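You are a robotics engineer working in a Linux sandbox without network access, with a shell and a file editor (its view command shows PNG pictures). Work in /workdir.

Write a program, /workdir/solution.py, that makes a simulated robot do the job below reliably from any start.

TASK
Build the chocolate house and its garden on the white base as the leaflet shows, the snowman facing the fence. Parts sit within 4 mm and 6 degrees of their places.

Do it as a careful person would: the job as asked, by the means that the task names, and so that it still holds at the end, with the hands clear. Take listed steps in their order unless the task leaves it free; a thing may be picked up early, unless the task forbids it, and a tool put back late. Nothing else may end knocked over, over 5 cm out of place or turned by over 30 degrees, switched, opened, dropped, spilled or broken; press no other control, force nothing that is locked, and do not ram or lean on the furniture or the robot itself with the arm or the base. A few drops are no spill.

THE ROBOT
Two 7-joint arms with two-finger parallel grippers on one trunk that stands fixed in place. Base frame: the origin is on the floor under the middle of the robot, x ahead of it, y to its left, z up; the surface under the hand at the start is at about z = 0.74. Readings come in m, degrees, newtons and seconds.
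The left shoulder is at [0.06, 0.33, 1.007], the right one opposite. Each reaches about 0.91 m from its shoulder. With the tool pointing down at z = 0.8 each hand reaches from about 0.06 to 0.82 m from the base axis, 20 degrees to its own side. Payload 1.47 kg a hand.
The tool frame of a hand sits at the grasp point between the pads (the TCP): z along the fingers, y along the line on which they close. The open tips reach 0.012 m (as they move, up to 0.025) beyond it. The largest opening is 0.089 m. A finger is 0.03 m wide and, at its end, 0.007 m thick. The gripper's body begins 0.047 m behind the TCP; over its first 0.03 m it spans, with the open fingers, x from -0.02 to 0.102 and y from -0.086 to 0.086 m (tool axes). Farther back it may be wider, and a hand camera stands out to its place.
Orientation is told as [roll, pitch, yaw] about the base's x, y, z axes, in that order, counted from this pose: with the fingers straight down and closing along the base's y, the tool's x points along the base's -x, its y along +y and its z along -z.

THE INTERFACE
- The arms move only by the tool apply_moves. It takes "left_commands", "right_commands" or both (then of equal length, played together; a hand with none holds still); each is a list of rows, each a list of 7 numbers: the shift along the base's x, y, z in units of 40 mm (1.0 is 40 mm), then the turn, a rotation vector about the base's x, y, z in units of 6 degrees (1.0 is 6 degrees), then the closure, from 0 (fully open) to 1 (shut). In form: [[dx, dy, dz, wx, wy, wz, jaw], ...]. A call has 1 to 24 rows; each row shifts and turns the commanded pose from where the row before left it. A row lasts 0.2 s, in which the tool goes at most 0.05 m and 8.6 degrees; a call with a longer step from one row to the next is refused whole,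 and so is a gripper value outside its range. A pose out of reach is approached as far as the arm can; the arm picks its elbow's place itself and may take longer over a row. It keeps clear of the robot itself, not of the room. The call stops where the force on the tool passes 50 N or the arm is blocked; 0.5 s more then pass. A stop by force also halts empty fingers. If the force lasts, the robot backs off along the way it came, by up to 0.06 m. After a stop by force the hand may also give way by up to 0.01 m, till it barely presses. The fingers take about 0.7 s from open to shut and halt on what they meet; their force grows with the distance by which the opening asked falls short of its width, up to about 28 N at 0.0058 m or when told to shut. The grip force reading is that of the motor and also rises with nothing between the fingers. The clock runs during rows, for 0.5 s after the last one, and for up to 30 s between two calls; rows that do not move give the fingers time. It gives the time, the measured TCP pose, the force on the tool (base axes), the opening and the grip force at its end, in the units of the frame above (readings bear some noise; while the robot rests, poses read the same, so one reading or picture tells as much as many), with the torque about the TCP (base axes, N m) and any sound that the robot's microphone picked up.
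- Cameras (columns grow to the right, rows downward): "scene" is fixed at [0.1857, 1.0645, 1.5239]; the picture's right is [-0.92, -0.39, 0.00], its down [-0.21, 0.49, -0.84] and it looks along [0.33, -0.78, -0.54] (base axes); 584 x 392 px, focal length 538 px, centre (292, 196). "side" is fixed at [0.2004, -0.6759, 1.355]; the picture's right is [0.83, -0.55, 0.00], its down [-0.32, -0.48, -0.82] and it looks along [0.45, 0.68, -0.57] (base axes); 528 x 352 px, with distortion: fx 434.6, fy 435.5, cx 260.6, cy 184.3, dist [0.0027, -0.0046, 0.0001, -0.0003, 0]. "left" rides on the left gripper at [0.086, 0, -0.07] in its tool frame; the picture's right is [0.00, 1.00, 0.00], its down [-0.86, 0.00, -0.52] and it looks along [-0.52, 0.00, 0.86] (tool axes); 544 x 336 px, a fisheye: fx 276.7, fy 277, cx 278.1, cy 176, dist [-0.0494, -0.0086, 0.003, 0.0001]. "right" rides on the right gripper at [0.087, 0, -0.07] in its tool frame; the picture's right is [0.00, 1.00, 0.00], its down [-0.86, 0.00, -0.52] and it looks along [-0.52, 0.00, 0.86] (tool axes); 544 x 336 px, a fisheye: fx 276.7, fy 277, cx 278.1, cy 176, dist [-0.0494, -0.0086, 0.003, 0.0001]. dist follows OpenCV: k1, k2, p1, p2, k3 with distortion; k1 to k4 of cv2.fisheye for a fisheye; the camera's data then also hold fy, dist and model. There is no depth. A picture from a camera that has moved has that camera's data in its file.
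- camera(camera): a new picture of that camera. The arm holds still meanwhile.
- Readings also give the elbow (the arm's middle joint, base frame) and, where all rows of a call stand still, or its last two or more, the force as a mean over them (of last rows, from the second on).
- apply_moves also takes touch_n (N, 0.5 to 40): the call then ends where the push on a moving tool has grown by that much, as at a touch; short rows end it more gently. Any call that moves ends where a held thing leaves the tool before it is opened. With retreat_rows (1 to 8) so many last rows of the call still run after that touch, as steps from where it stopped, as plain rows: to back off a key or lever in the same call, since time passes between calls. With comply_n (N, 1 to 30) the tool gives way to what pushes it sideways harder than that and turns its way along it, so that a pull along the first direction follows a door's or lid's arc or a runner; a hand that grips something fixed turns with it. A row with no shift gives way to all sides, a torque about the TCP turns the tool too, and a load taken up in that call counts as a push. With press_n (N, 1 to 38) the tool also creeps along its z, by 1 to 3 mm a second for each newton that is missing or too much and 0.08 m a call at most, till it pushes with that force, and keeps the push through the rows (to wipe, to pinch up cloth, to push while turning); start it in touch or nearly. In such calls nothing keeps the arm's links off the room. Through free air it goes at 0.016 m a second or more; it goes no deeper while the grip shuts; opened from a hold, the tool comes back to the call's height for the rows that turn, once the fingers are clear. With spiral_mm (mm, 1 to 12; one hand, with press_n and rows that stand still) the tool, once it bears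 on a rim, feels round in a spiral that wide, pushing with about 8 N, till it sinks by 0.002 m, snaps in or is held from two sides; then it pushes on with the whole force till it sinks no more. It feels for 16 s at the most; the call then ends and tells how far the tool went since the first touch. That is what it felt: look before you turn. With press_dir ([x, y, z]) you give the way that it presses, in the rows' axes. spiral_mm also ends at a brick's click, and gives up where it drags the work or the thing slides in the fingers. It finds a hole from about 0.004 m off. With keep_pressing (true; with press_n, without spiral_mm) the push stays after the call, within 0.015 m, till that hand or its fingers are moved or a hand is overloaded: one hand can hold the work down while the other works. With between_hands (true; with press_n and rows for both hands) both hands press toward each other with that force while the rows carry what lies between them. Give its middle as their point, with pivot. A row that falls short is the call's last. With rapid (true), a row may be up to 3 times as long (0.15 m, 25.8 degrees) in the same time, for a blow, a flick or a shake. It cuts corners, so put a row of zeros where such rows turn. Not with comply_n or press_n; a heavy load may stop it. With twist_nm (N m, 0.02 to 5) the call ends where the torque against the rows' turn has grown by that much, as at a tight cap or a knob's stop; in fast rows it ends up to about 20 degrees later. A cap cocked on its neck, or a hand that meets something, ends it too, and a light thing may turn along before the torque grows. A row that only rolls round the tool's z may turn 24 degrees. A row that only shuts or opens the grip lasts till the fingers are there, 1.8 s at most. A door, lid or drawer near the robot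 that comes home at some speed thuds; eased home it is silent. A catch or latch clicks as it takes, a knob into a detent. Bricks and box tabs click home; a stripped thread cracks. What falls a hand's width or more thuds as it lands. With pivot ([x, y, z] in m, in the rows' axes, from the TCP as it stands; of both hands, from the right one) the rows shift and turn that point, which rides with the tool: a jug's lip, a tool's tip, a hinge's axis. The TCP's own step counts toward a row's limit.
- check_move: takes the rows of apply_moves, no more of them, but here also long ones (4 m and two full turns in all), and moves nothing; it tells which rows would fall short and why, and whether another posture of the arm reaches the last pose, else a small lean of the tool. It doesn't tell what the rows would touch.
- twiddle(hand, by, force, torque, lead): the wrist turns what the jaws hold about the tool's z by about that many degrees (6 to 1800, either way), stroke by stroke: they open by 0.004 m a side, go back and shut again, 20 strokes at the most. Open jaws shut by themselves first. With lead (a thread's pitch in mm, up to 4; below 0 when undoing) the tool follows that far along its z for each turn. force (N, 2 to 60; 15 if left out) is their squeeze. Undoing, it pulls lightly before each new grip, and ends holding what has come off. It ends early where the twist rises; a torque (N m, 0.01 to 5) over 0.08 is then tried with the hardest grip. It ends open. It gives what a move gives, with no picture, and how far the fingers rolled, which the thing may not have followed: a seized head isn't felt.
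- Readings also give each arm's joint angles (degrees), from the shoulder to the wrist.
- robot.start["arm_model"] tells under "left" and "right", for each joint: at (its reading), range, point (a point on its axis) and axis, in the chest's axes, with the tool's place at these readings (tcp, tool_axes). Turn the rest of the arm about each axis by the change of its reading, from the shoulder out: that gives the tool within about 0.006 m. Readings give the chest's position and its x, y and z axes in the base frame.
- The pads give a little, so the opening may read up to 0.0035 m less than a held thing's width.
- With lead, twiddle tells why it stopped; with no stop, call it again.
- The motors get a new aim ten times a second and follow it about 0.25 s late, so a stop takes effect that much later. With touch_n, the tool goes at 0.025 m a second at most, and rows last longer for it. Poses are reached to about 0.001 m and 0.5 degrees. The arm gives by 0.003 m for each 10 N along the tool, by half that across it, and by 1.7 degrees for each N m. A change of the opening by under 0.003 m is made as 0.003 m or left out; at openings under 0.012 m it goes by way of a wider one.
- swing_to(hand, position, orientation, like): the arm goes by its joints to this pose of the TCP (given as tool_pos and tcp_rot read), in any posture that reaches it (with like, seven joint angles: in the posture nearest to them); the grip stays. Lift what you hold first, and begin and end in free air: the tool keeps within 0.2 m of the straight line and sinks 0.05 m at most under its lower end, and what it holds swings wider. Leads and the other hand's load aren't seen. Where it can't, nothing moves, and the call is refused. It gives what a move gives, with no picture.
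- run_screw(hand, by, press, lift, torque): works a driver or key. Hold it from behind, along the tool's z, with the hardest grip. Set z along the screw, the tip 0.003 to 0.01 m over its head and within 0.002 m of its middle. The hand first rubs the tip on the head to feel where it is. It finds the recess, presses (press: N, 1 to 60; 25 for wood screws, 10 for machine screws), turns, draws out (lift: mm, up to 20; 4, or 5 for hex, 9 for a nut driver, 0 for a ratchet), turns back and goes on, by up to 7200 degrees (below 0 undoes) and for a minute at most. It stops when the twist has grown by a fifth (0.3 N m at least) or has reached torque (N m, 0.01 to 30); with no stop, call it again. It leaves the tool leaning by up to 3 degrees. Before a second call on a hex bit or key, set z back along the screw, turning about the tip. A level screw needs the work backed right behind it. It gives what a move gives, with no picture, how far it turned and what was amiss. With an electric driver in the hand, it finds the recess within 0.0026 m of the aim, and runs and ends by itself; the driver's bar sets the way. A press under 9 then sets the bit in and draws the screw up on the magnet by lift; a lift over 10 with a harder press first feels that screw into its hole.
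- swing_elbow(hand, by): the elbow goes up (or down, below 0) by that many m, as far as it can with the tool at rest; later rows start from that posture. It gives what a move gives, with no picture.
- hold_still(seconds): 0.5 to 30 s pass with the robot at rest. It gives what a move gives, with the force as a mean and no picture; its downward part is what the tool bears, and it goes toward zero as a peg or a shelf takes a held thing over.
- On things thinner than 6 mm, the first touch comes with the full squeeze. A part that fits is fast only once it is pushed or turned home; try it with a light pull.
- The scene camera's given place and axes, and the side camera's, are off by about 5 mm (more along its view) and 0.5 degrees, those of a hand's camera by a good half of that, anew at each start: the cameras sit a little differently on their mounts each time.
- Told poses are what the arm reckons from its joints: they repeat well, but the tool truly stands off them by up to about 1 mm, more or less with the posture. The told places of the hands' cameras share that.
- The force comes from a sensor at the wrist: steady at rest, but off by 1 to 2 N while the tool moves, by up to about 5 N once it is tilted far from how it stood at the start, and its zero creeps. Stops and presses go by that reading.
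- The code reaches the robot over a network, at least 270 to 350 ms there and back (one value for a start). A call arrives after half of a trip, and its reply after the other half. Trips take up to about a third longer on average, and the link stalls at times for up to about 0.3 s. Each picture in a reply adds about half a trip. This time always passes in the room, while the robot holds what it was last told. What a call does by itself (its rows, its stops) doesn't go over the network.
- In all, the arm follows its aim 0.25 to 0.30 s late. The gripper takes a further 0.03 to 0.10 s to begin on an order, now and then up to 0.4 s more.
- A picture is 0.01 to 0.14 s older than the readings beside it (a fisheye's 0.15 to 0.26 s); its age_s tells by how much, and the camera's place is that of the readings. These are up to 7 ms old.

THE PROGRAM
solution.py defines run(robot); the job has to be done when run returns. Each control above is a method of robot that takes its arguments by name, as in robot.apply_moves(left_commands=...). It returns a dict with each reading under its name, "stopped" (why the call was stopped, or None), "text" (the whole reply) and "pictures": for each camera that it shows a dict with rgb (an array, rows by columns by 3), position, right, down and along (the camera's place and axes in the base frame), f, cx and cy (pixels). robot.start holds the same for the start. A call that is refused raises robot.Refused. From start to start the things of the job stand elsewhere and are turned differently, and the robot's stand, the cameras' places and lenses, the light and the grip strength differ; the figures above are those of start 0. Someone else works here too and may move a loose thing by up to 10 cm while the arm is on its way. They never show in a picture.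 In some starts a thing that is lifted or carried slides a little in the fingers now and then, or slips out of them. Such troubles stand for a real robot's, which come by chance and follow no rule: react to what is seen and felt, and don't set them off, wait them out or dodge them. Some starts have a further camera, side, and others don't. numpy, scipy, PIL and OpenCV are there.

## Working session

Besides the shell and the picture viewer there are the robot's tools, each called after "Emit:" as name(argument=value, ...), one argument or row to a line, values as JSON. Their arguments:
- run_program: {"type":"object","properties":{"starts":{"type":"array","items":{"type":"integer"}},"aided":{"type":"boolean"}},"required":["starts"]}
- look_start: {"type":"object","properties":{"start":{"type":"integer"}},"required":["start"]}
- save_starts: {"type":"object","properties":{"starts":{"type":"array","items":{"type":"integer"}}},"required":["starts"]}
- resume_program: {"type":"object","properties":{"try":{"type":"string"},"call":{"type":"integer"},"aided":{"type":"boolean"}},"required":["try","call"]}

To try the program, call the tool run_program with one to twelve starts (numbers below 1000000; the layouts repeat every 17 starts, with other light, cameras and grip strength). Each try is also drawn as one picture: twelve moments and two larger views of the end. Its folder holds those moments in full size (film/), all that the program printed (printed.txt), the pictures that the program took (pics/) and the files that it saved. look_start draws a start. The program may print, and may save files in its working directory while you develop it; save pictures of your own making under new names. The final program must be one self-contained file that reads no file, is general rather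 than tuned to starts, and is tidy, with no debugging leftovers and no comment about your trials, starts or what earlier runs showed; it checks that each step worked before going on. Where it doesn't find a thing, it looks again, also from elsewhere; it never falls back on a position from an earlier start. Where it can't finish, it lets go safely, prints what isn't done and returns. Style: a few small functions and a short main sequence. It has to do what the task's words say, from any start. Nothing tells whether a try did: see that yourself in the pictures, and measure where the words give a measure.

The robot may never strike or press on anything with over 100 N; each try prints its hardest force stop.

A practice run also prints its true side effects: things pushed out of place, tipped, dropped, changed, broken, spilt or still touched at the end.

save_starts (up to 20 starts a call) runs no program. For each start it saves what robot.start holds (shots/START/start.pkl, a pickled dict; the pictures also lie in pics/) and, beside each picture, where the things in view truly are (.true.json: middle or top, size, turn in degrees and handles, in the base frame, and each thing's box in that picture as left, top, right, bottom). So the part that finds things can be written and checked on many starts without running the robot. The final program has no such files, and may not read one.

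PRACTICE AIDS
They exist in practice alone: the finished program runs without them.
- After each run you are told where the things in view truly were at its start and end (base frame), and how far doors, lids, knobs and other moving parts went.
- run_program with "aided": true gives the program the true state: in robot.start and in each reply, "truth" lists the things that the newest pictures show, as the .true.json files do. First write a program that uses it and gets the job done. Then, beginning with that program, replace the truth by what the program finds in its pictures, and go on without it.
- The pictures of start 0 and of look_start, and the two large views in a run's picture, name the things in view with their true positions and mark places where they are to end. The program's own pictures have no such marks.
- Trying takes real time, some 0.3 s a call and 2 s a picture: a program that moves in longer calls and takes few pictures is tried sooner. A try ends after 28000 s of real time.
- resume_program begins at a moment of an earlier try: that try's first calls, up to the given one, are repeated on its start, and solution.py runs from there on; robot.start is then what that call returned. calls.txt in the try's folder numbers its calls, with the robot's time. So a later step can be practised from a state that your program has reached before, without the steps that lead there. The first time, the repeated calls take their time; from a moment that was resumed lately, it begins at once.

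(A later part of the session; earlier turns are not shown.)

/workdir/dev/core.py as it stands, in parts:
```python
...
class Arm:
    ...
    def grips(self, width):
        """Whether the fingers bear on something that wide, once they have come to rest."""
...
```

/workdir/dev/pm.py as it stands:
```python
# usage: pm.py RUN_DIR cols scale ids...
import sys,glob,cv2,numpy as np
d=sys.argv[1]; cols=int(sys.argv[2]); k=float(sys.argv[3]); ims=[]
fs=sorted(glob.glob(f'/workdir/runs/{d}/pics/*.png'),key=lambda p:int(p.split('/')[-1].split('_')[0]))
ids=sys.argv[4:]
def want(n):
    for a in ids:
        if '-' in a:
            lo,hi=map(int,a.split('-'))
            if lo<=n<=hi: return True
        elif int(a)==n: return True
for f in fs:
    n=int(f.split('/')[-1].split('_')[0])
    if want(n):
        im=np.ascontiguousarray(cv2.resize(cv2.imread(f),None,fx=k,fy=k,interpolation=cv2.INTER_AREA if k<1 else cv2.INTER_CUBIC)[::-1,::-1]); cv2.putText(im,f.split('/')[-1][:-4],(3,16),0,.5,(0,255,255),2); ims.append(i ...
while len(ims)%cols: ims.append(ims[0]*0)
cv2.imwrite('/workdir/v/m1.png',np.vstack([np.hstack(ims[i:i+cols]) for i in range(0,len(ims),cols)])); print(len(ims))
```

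```bash
cd /workdir; ls runs/038_start82; cat runs/038_start82/printed.txt; ls runs/038_start82/pics/*.png | sed 's/.*\///' | sort -n | tail -70 | tr '\n' ' '; echo; wc -l runs/038_start82/calls.txt; tail -90 runs/038_start82/calls.txt | cut -c1-220
```

```text
calls.txt
film
film.png
pics
printed.txt
solution.py
Stopped: the snowman's head is nowhere to be seen.
Not in place: snowman's head, candy stick, candy stick, fence, fence
570_right.png 573_right.png 575_right.png 577_right.png 579_right.png 581_right.png 584_left.png 586_left.png 588_left.png 590_left.png 592_left.png 597_left.png 602_left.png 607_left.png 611_right.png 613_right.png 616_right.png 618_right.png 620_right.png 623_left.png 625_left.png 627_left.png 629_left.png 631_left.png 634_right.png 636_right.png 638_right.png 640_right.png 642_right.png 646_left.png 648_left.png 650_left.png 652_left.png 654_left.png 658_left.png 663_left.png 668_left.png 673_right.png 675_right.png 677_right.png 679_right.png 681_right.png 684_left.png 686_left.png 688_left.png 690_left.png 692_left.png 695_right.png 697_right.png 700_right.png 702_right.png 704_right.png 707_left.png 709_left.png 711_left.png 713_left.png 715_left.png 718_left.png 722_left.png 727_left.png 732_right.png 734_right.png 736_right.png 738_right.png 740_right.png 743_left.png 745_left.png 747_left.png 749_left.png 751_left.png 
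691 runs/038_start82/calls.txt
602 1339.3 s swing_to
603 1341.4 s apply_moves
604 1342.8 s apply_moves
605 1343.1 s camera
606 1345.9 s apply_moves
607 1351.2 s swing_to
608 1353.1 s apply_moves
609 1354.6 s apply_moves
610 1354.9 s camera
611 1377.9 s apply_moves
612 1381.1 s swing_to
613 1384.7 s swing_to
614 1385.0 s camera
615 1387.5 s swing_to
616 1387.8 s camera
617 1393.6 s swing_to
618 1393.9 s camera
619 1397.5 s swing_to
620 1397.8 s camera
621 1401.2 s swing_to
622 1401.5 s camera
623 1404.3 s swing_to
624 1407.8 s swing_to
625 1408.2 s camera
626 1410.0 s swing_to
627 1410.3 s camera
628 1415.3 s swing_to
629 1415.7 s camera
630 1419.1 s swing_to
631 1419.5 s camera
632 1423.0 s swing_to
633 1423.3 s camera
634 1442.5 s swing_to
635 1447.6 s swing_to
636 1448.0 s camera
637 1450.0 s swing_to
638 1450.4 s camera
639 1456.2 s swing_to
640 1456.5 s camera
641 1458.9 s swing_to
642 1459.3 s camera
643 1462.2 s swing_to
644 1462.5 s camera
645 1465.2 s swing_to
646 1470.2 s swing_to
647 1470.6 s camera
648 1473.5 s swing_to
649 1473.8 s camera
650 1480.3 s swing_to
651 1480.7 s camera
652 1483.1 s swing_to
653 1483.4 s camera
654 1486.3 s swing_to
655 1486.6 s camera
656 1503.9 s swing_to
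657 1505.6 s apply_moves
658 1505.9 s camera
659 1508.2 s apply_moves
660 1511.2 s swing_to
661 1512.9 s apply_moves
662 1513.2 s camera
663 1515.6 s apply_moves
664 1520.7 s swing_to
665 1522.5 s apply_moves
666 1524.0 s apply_moves
667 1524.3 s camera
668 1542.7 s apply_moves
669 1546.1 s swing_to
670 1551.2 s swing_to
671 1551.5 s camera
672 1553.6 s swing_to
673 1554.0 s camera
674 1559.8 s swing_to
675 1560.1 s camera
676 1562.6 s swing_to
677 1563.0 s camera
678 1565.9 s swing_to
679 1566.2 s camera
680 1569.0 s swing_to
681 1574.1 s swing_to
682 1574.4 s camera
683 1577.3 s swing_to
684 1577.6 s camera
685 1584.3 s swing_to
686 1584.6 s camera
687 1587.0 s swing_to
688 1587.4 s camera
689 1590.3 s swing_to
690 1590.6 s camera
691 1593.4 s swing_to
```

```bash
cd /workdir; cat runs/038_start66/printed.txt; ls runs/038_start66/pics/*.png | sed 's/.*\///' | sort -n | tail -100 | tr '\n' ' '; echo; wc -l runs/038_start66/calls.txt; tail -30 runs/038_start66/calls.txt | cut -c1-220
```

```text
Stopped: the tree would not go into its place.
Not in place: tree, candy stick, candy stick, fence, fence
975_left.png 980_left.png 985_left.png 990_left.png 1003_left.png 1008_left.png 1013_left.png 1018_left.png 1023_left.png 1028_left.png 1040_left.png 1046_left.png 1051_left.png 1056_left.png 1061_left.png 1066_left.png 1078_left.png 1083_left.png 1088_left.png 1094_left.png 1099_left.png 1104_left.png 1116_left.png 1121_left.png 1126_left.png 1131_left.png 1136_left.png 1141_left.png 1154_left.png 1159_left.png 1164_left.png 1169_left.png 1174_left.png 1179_left.png 1191_left.png 1196_left.png 1202_left.png 1207_left.png 1212_left.png 1217_left.png 1229_left.png 1234_left.png 1239_left.png 1244_left.png 1249_left.png 1254_left.png 1267_left.png 1272_left.png 1277_left.png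 1282_left.png 1287_left.png 1292_left.png 1304_left.png 1309_left.png 1314_left.png 1320_left.png 1325_left.png 1330_left.png 1342_left.png 1347_left.png 1352_left.png 1357_left.png 1362_left.png 1367_left.png 1380_left.png 1385_left.png 1390_left.png 1395_left.png 1400_left.png 1405_left.png 1417_left.png 1422_left.png 1427_left.png 1432_left.png 1437_left.png 1443_left.png 1455_left.png 1460_left.png 1465_left.png 1470_left.png 1475_left.png 1480_left.png 1492_left.png 1497_left.png 1502_left.png 1508_left.png 1513_left.png 1518_left.png 1530_left.png 1535_left.png 1540_left.png 1545_left.png 1550_left.png 1555_left.png 1567_left.png 1572_left.png 1578_left.png 1583_left.png 1588_left.png 1593_left.png 
1517 runs/038_start66/calls.txt
1488 3856.4 s apply_moves
1489 3857.9 s apply_moves
1490 3858.2 s camera
1491 3860.8 s apply_moves
1492 3864.2 s swing_to
1493 3866.1 s apply_moves
1494 3867.5 s apply_moves
1495 3867.9 s camera
1496 3870.4 s apply_moves
1497 3875.6 s swing_to
1498 3877.4 s apply_moves
1499 3878.9 s apply_moves
1500 3879.3 s camera
1501 3887.4 s apply_moves
1502 3890.4 s swing_to
1503 3892.3 s apply_moves
1504 3893.7 s apply_moves
1505 3894.1 s camera
1506 3896.6 s apply_moves
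1507 3900.1 s swing_to
1508 3901.9 s apply_moves
1509 3903.3 s apply_moves
1510 3903.7 s camera
1511 3906.2 s apply_moves
1512 3909.0 s swing_to
1513 3910.9 s apply_moves
1514 3912.3 s apply_moves
1515 3912.7 s camera
1516 3923.8 s apply_moves
1517 3928.6 s swing_to
```

```bash
cd /workdir; ls runs/038_start82/pics/*.png | sed 's/.*\///' | sort -n | awk -F_ '$1>=480 && $1<=582' | tr '\n' ' '; echo; sed -n 440,545p runs/038_start82/calls.txt | tr '\n' ';'; python3 dev/pm.py 038_start82 4 0.75 515-581
```

```text
482_right.png 485_right.png 490_right.png 492_right.png 496_right.png 499_right.png 504_right.png 509_right.png 514_right.png 517_right.png 524_right.png 529_right.png 533_right.png 539_right.png 544_right.png 548_right.png 551_right.png 555_right.png 561_right.png 565_right.png 570_right.png 573_right.png 575_right.png 577_right.png 579_right.png 581_right.png 
440 941.3 s camera;441 943.7 s apply_moves;442 949.3 s apply_moves;443 950.4 s apply_moves;444 950.8 s camera;445 952.4 s apply_moves;446 954.6 s apply_moves;447 954.9 s camera;448 958.9 s apply_moves;449 963.7 s swing_to;450 965.6 s apply_moves;451 967.0 s apply_moves;452 967.4 s camera;453 969.9 s apply_moves;454 972.9 s swing_to;455 974.8 s apply_moves;456 978.3 s apply_moves;457 978.6 s camera;458 982.0 s apply_moves;459 983.3 s apply_moves;460 984.6 s hold_still;461 984.9 s camera;462 987.0 s apply_moves;463 988.9 s apply_moves;464 989.2 s camera;465 990.5 s apply_moves;466 992.8 s apply_moves;467 995.0 s apply_moves;468 1000.1 s swing_to;469 1001.9 s apply_moves;470 1003.4 s apply_moves;471 1003.7 s camera;472 1006.3 s apply_moves;473 1009.8 s swing_to;474 1011.6 s apply_moves;475 1013.1 s apply_moves;476 1013.5 s camera;477 1016.1 s apply_moves;478 1021.1 s swing_to;479 1022.8 s apply_moves;480 1023.1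 s camera;481 1032.7 s apply_moves;482 1037.5 s swing_to;483 1039.3 s apply_moves;484 1040.8 s apply_moves;485 1041.1 s camera;486 1043.7 s apply_moves;487 1045.6 s swing_to;488 1047.5 s apply_moves;489 1051.0 s apply_moves;490 1051.4 s camera;491 1054.9 s apply_moves;492 1056.1 s apply_moves;493 1057.5 s hold_still;494 1057.8 s camera;495 1059.9 s apply_moves;496 1061.8 s apply_moves;497 1062.1 s camera;498 1065.1 s apply_moves;499 1068.9 s swing_to;500 1070.5 s apply_moves;501 1070.9 s camera;502 1072.5 s apply_moves;503 1074.7 s apply_moves;504 1076.9 s apply_moves;505 1081.9 s swing_to;506 1083.6 s apply_moves;507 1083.9 s camera;508 1086.4 s apply_moves;509 1089.8 s swing_to;510 1091.7 s apply_moves;511 1092.0 s camera;512 1094.4 s apply_moves;513 1097.2 s swing_to;514 1098.9 s apply_moves;515 1099.2 s camera;516 1105.8 s apply_moves;517 1107.3 s swing_to;518 1107.7 s camera;519 1110.6 s swing_to;520 1111.0 s camera;521 1116.2 s swing_to;522 1116.5 s camera;523 1119.5 s swing_to;524 1119.8 s camera;525 1123.1 s swing_to;526 1123.4 s camera;527 1126.8 s swing_to;528 1130.7 s swing_to;529 1131.0 s camera;530 1134.0 s swing_to;531 1134.3 s camera;532 1139.5 s swing_to;533 1139.9 s camera;534 1142.9 s swing_to;535 1143.2 s camera;536 1146.5 s swing_to;537 1146.8 s camera;538 1162.6 s swing_to;539 1164.7 s apply_moves;540 1166.1 s apply_moves;541 1166.4 s camera;542 1169.2 s apply_moves;543 1172.6 s swing_to;544 1174.7 s apply_moves;545 1176.1 s apply_moves;20
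```

View /workdir/v/m1.png

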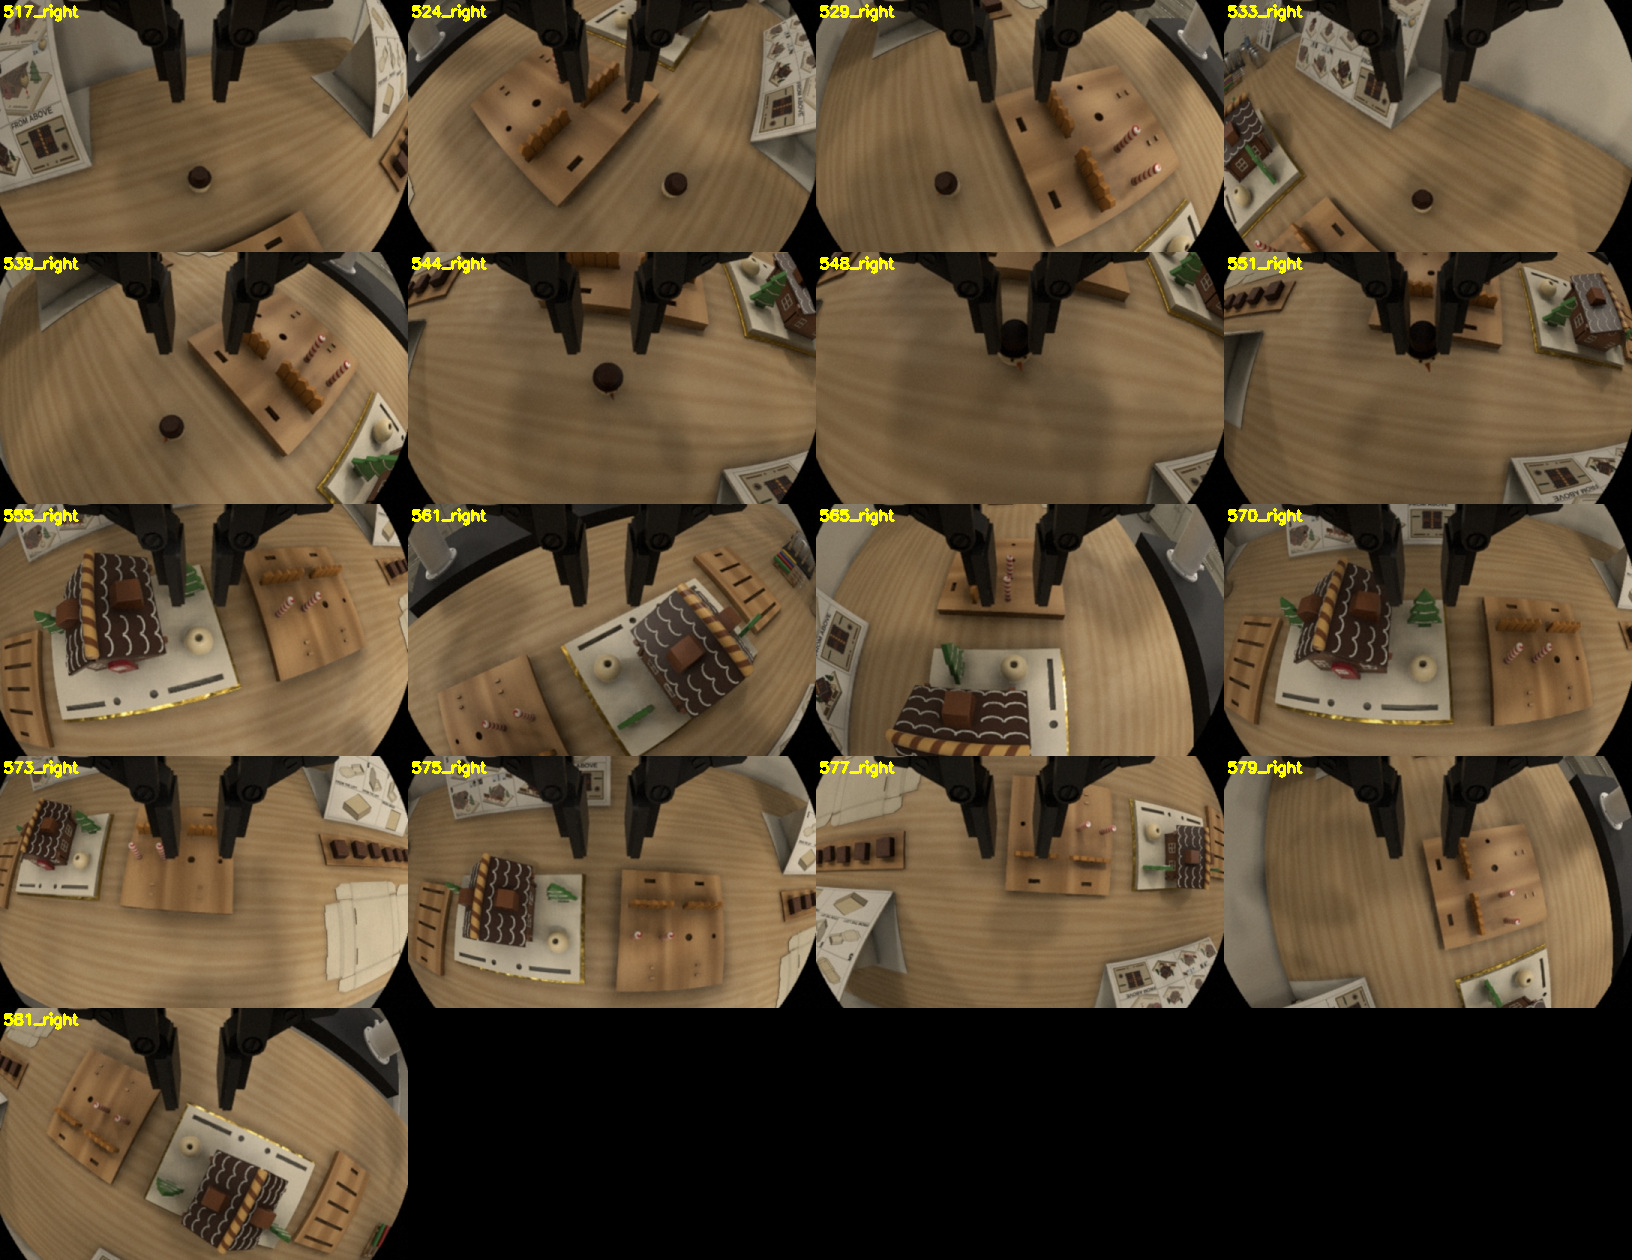

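```bash
cd /workdir; sed -n 486,516p runs/038_start82/calls.txt | tr '\n' ';'; echo; ls runs/038_start82/film; python3 dev/pm.py 038_start82 4 0.75 440-516; cp v/m1.png v/m82b.png; ls runs/038_start66/pics/*.png | sed 's/.*\///' | sort -n | awk -F_ '$1>=380 && $1<=980' | tr '\n' ' '
```

```text
486 1043.7 s apply_moves;487 1045.6 s swing_to;488 1047.5 s apply_moves;489 1051.0 s apply_moves;490 1051.4 s camera;491 1054.9 s apply_moves;492 1056.1 s apply_moves;493 1057.5 s hold_still;494 1057.8 s camera;495 1059.9 s apply_moves;496 1061.8 s apply_moves;497 1062.1 s camera;498 1065.1 s apply_moves;499 1068.9 s swing_to;500 1070.5 s apply_moves;501 1070.9 s camera;502 1072.5 s apply_moves;503 1074.7 s apply_moves;504 1076.9 s apply_moves;505 1081.9 s swing_to;506 1083.6 s apply_moves;507 1083.9 s camera;508 1086.4 s apply_moves;509 1089.8 s swing_to;510 1091.7 s apply_moves;511 1092.0 s camera;512 1094.4 s apply_moves;513 1097.2 s swing_to;514 1098.9 s apply_moves;515 1099.2 s camera;516 1105.8 s apply_moves;
00_0s.png
01_35s.png
02_90s.png
03_134s.png
04_253s.png
05_353s.png
06_548s.png
07_753s.png
08_933s.png
09_1094s.png
10_1378s.png
11_1594s.png
20
380_right.png 383_right.png 388_right.png 390_right.png 394_right.png 396_right.png 400_right.png 402_right.png 407_right.png 412_right.png 417_right.png 422_right.png 427_right.png 430_right.png 434_right.png 436_right.png 438_right.png 443_right.png 449_right.png 454_right.png 458_right.png 461_right.png 465_right.png 467_right.png 472_right.png 475_right.png 480_right.png 485_right.png 490_right.png 496_right.png 501_right.png 506_right.png 511_right.png 516_right.png 530_left.png 535_left.png 541_left.png 544_left.png 546_left.png 548_left.png 550_left.png 552_left.png 555_right.png 557_right.png 559_right.png 561_right.png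 563_right.png 576_left.png 581_left.png 586_left.png 592_left.png 597_left.png 601_left.png 604_left.png 608_left.png 610_left.png 614_left.png 617_left.png 623_right.png 628_right.png 633_right.png 637_right.png 640_right.png 644_right.png 646_right.png 651_right.png 654_right.png 660_left.png 665_left.png 670_left.png 675_left.png 680_left.png 685_left.png 698_left.png 703_left.png 708_left.png 713_left.png 718_left.png 724_left.png 736_left.png 741_left.png 746_left.png 752_left.png 757_left.png 762_left.png 774_left.png 780_left.png 785_left.png 790_left.png 795_left.png 800_left.png 813_left.png 818_left.png 823_left.png 828_left.png 833_left.png 838_left.png 851_left.png 856_left.png 861_left.png 866_left.png 871_left.png 876_left.png 889_left.png 894_left.png 899_left.png 904_left.png 909_left.png 914_left.png 927_left.png 932_left.png 937_left.png 942_left.png 947_left.png 952_left.png 965_left.png 970_left.png 975_left.png 980_left.png 
```

View /workdir/v/m82b.png

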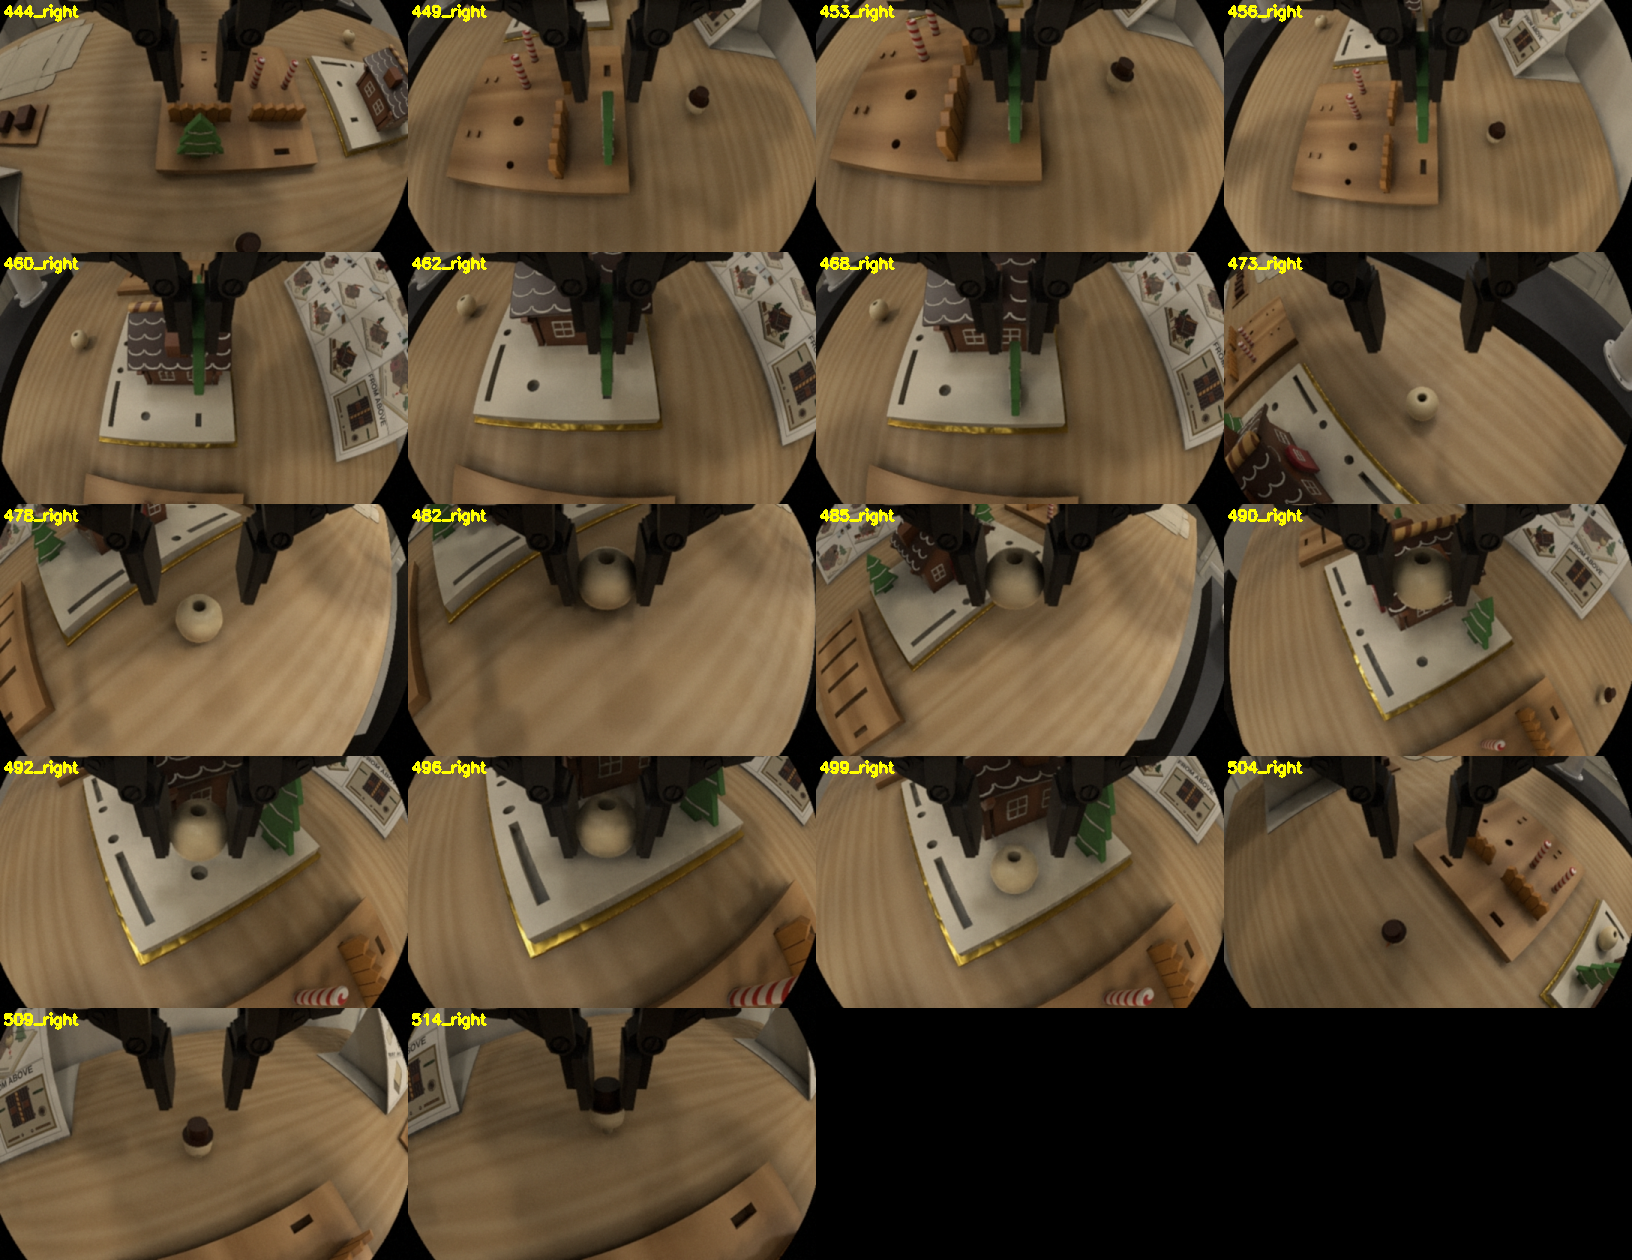

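View /workdir/runs/038_start66/film.png

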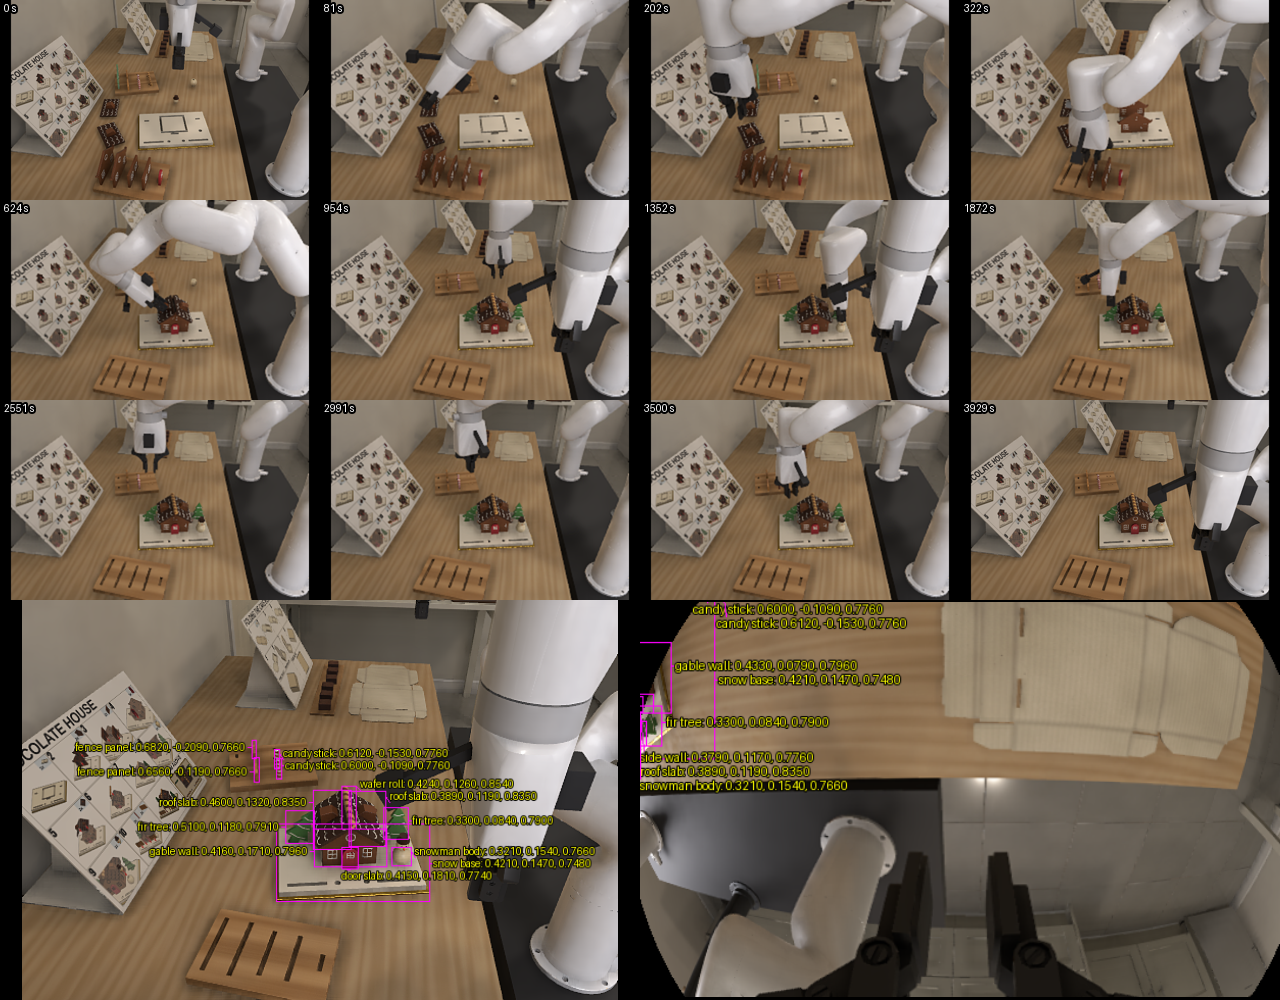

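```bash
cd /workdir; python3 dev/pm.py 038_start66 4 0.75 360-402 660-685; cp v/m1.png v/m66.png
```

```text
20
```

View /workdir/v/m66.png

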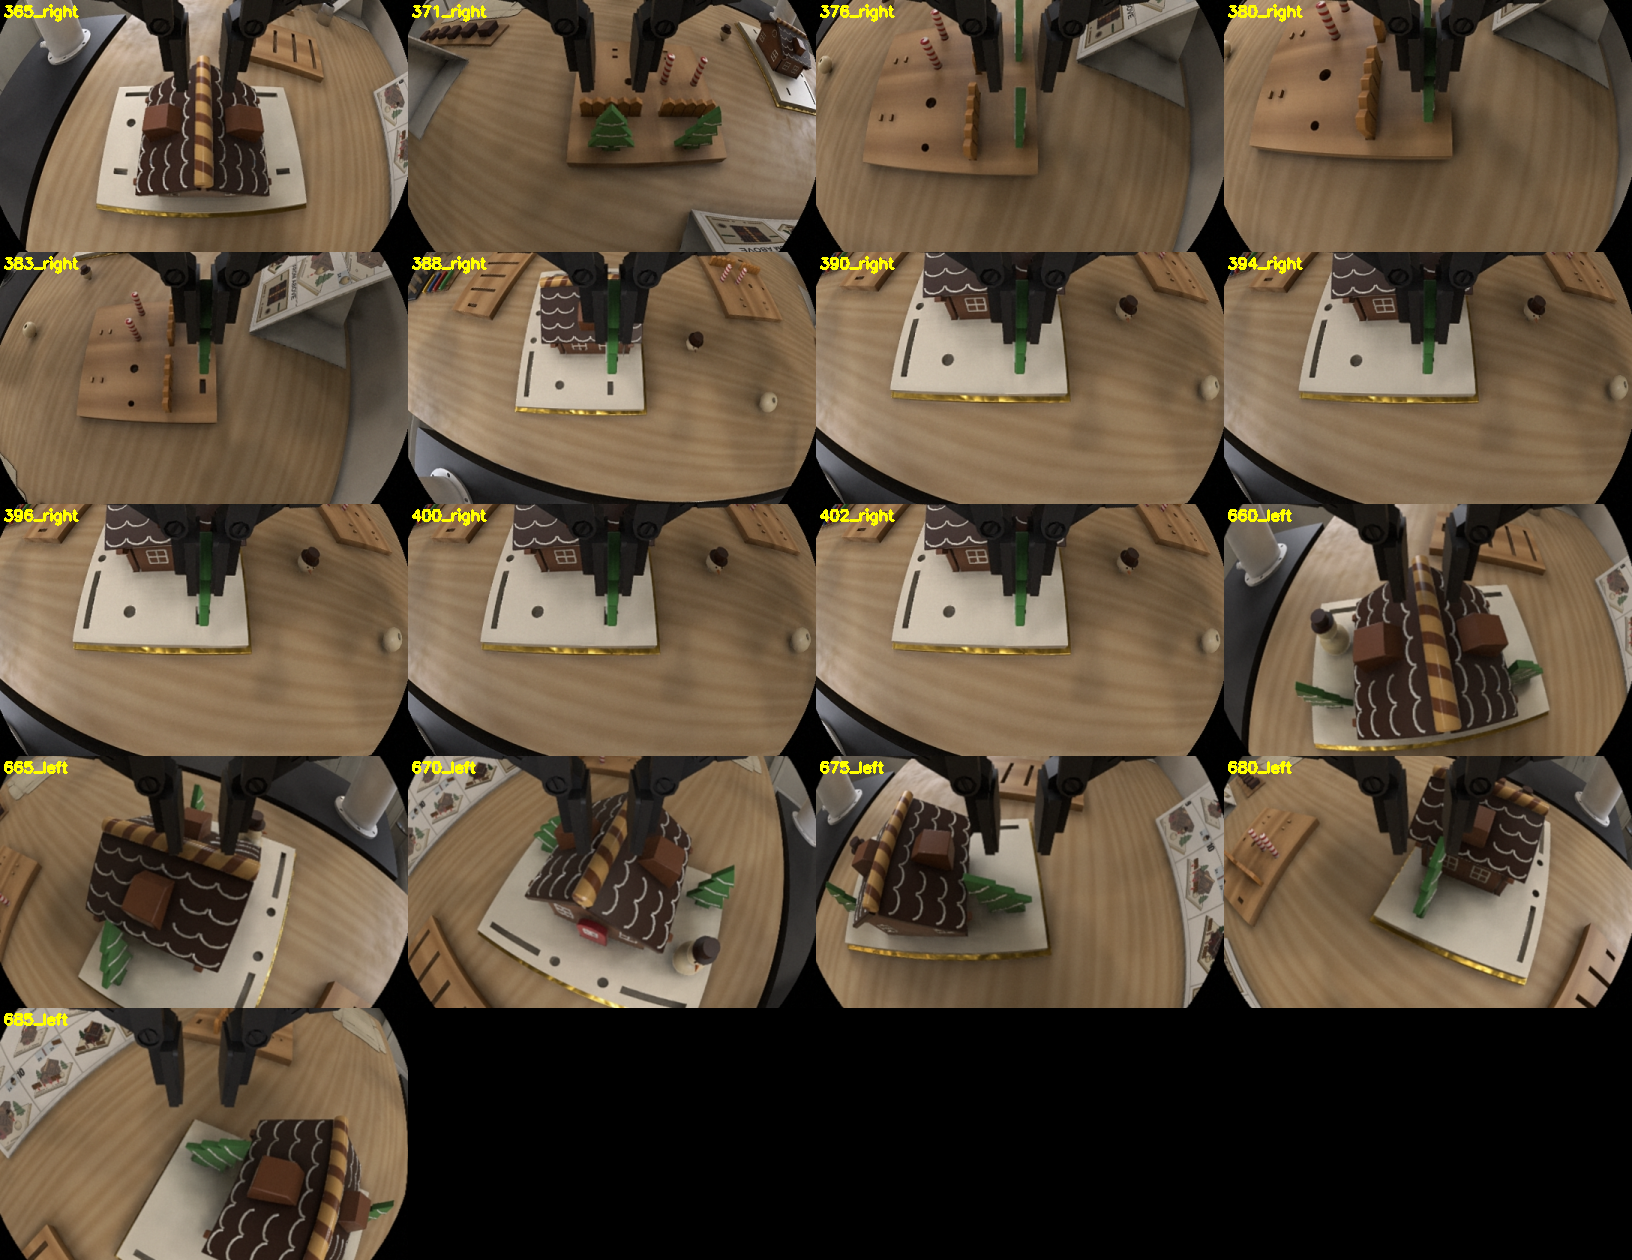

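```bash
cd /workdir; python3 dev/pm.py 038_start66 4 0.75 427-541; cp v/m1.png v/m66b.png; sed -n 385,445p runs/038_start66/calls.txt | tr '\n' ';'
```

```text
28
385 827.7 s camera;386 833.4 s apply_moves;387 833.8 s camera;388 836.1 s apply_moves;389 836.4 s camera;390 838.6 s apply_moves;391 844.0 s apply_moves;392 845.2 s apply_moves;393 847.5 s apply_moves;394 847.8 s camera;395 854.5 s apply_moves;396 857.7 s swing_to;397 859.6 s apply_moves;398 861.1 s apply_moves;399 861.5 s camera;400 863.9 s apply_moves;401 866.5 s swing_to;402 868.3 s apply_moves;403 872.7 s apply_moves;404 873.1 s camera;405 876.5 s apply_moves;406 877.8 s apply_moves;407 879.2 s hold_still;408 879.5 s camera;409 881.6 s apply_moves;410 883.4 s apply_moves;411 883.8 s camera;412 887.1 s apply_moves;413 890.0 s swing_to;414 891.9 s apply_moves;415 892.2 s camera;416 897.8 s apply_moves;417 898.2 s camera;418 900.5 s apply_moves;419 906.2 s apply_moves;420 907.3 s apply_moves;421 907.6 s camera;422 909.2 s apply_moves;423 911.4 s apply_moves;424 911.7 s camera;425 915.6 s apply_moves;426 918.2 s swing_to;427 920.0 s apply_moves;428 922.4 s apply_moves;429 922.7 s camera;430 925.3 s apply_moves;431 931.3 s swing_to;432 933.1 s apply_moves;433 936.7 s apply_moves;434 937.2 s camera;435 940.1 s apply_moves;436 942.5 s swing_to;437 944.4 s apply_moves;438 945.8 s apply_moves;439 946.2 s camera;440 948.8 s apply_moves;441 952.2 s swing_to;442 954.1 s apply_moves;443 955.6 s apply_moves;444 955.9 s camera;445 958.5 s apply_moves;
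```

View /workdir/v/m66b.png

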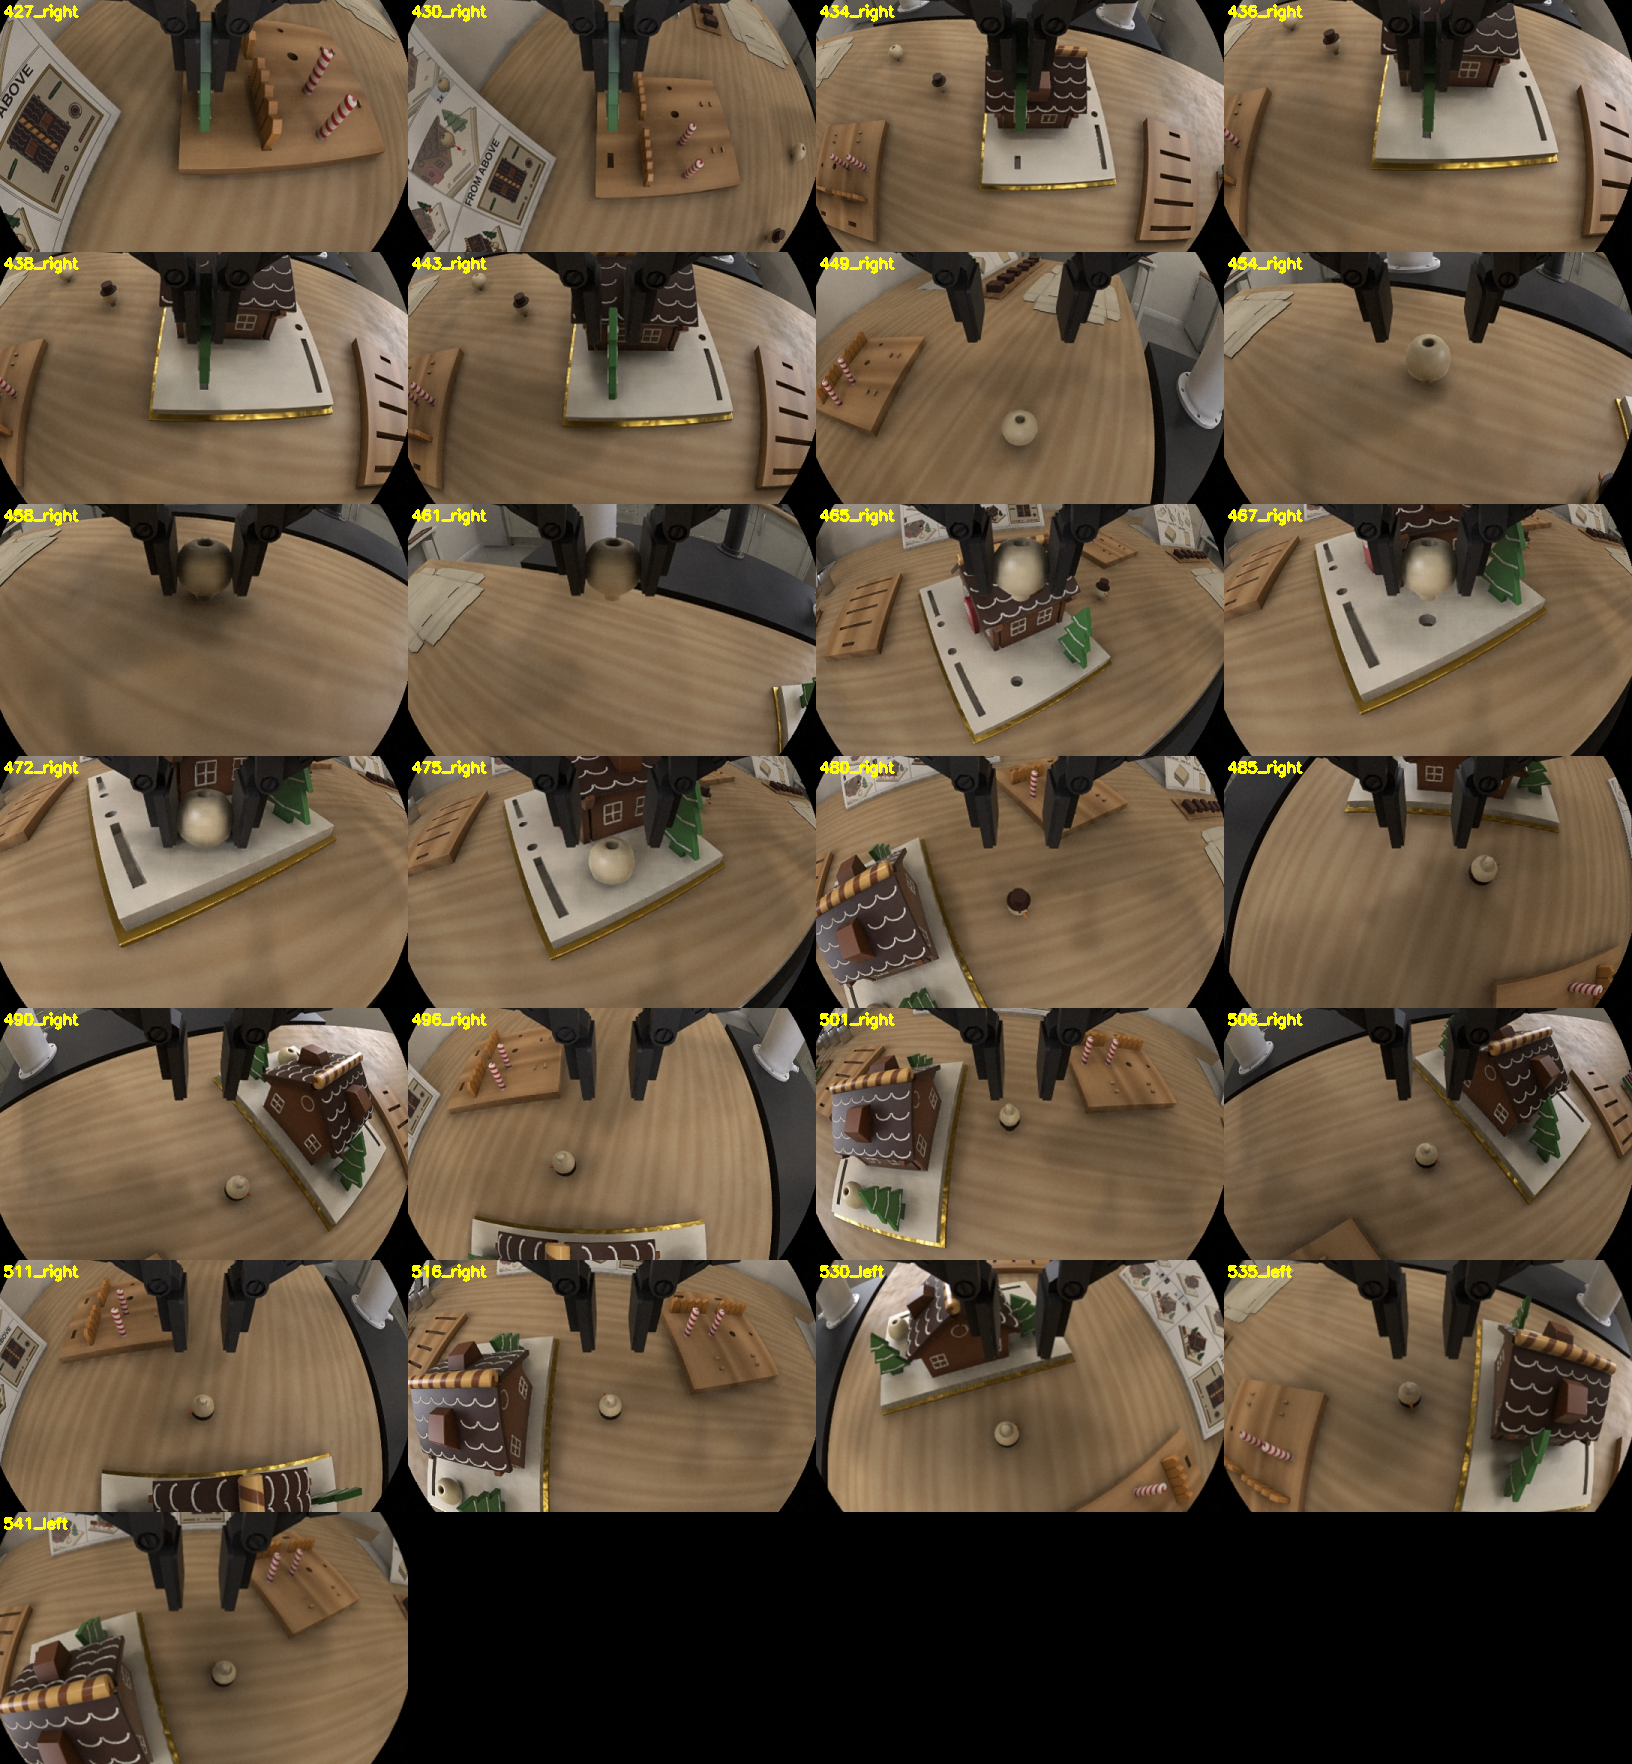

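```bash
cd /workdir; for s in 61 73 74 75 76 77 78 79 80 81; do d=runs/038_start$s; echo "$s: $(tail -1 $d/calls.txt) | grips(hold_still)=$(grep -c hold_still $d/calls.txt) pics=$(ls $d/pics/*.png | wc -l) | $(cat $d/printed.txt | tr '\n' ' ') | $(cmp $d/solution.py solution.py && echo same)"; done; grep -n "hold_still" solution.py; grep -n "^def \|^class " solution.py | tail -45
```

```text
61: 576 1251.2 s swing_to | grips(hold_still)=16 pics=148 |  | same
73: 612 1367.1 s swing_to | grips(hold_still)=16 pics=160 |  | same
74: 636 1396.6 s swing_to | grips(hold_still)=17 pics=163 |  | same
75: 664 1485.9 s swing_to | grips(hold_still)=17 pics=167 |  | same
76: 649 1470.9 s swing_to | grips(hold_still)=18 pics=165 |  | same
77: 606 1321.4 s swing_to | grips(hold_still)=16 pics=157 |  | same
78: 666 1454.8 s swing_to | grips(hold_still)=17 pics=169 |  | same
79: 612 1332.1 s swing_to | grips(hold_still)=16 pics=156 |  | same
80: 590 1296.5 s swing_to | grips(hold_still)=16 pics=151 |  | same
81: 633 1351.5 s swing_to | grips(hold_still)=17 pics=159 |  | same
915:            self.read(self.robot.hold_still(seconds=0.5))
1064:class Part(Thing):
1084:def around(height, width, reach=15, leans=(0, 12, -12, 24, -24), **options):
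1090:def down_to(height, width, leans, yaws=(0,), reach=0):
1096:def pinches(*pairs, reach=2.5, leans=(0, 20, -20, 34, -34, 44, -44, 52, -52), plane=np.eye(4)):
1111:def either_side(*pairs):
1115:def sockets(*places, yaw=0):
1184:class Scene:
1393:def crowding(tools, opening, obstacles):
1406:def efforts(arm, tools, possible):
1415:class Stand:
1443:def first_stand(scene, part):
1455:def last_leg(part, stand):
1465:def route(scene, part, stands):
1489:def clear_spots(scene, part):
1499:def laid(part, tilt):
1504:def rests(scene, part, seat=None):
1518:def vacant(scene, kind):
1522:def ends(scene, part, seat):
1526:def within_reach(scene, part, seat):
1531:def plan(scene, part, seat):
1538:def way_out(scene, part):
1552:def finger_on(scene, part, step):
1570:def choose(scene, kind):
1580:def grasp(move):
1584:def approach(scene, move):
1606:def pick(scene, move):
1630:def follow_slip(scene, part, view, share):
1640:def follow_roll(body, view):
1649:def check_hold(scene, arm, view):
1669:def drag(scene, part):
1689:def seat_pose(move):
1693:def seat_axes(move):
1698:def tool_for(move, place):
1703:def offset(move):
1708:def sight(scene, move, doubt):
1716:def aim(scene, move, place):
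1726:def lower(scene, move, feel_round):
1739:def set_in(scene, move):
1756:def place(scene, move):
1778:def note_seat(scene, part):
1791:def build(scene, kind):
1816:def inspect(scene):
1829:def unbuilt(scene):
1833:def withdraw(scene):
1845:def run(robot):
```

```bash
cd /workdir; cat > dev/grips.py <<'E'
import sys,glob,cv2,numpy as np
rows=[]
for s in sys.argv[1:]:
    d=f'/workdir/runs/038_start{s}'
    calls=[l.split() for l in open(d+'/calls.txt')]
    fs=sorted(glob.glob(d+'/pics/*.png'),key=lambda p:int(p.split('/')[-1].split('_')[0]))
    fs=[f for f in fs if not f.split('/')[-1].startswith('000_')]
    cams=[i for i,c in enumerate(calls) if c[-1]=='camera']
    print(s,len(cams),len(fs))
    fs=fs[-len(cams):]
    ims=[]
    for i,c in enumerate(calls):
        if c[-1]=='hold_still':
            k=next(j for j,ci in enumerate(cams) if ci>i)
            im=cv2.imread(fs[k])[::-1,::-1][30:230,170:370]
            im=np.ascontiguousarray(cv2.resize(im,(170,170))); cv2.putText(im,f"{s}:{fs[k].split('/')[-1][:-4]}",(3,14),0,.45,(0,255,255),1); ims.append(im)
    while len(ims)<18: ims.append(ims[0]*0)
    rows+= [np.hstack(ims[:9]),np.hstack(ims[9:18])]
cv2.imwrite('/workdir/v/grips.png',np.vstack(rows))
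E
python3 dev/grips.py 74 75 76 78 81
```

```text
74 159 159
75 163 163
76 161 161
78 165 165
81 155 155
```

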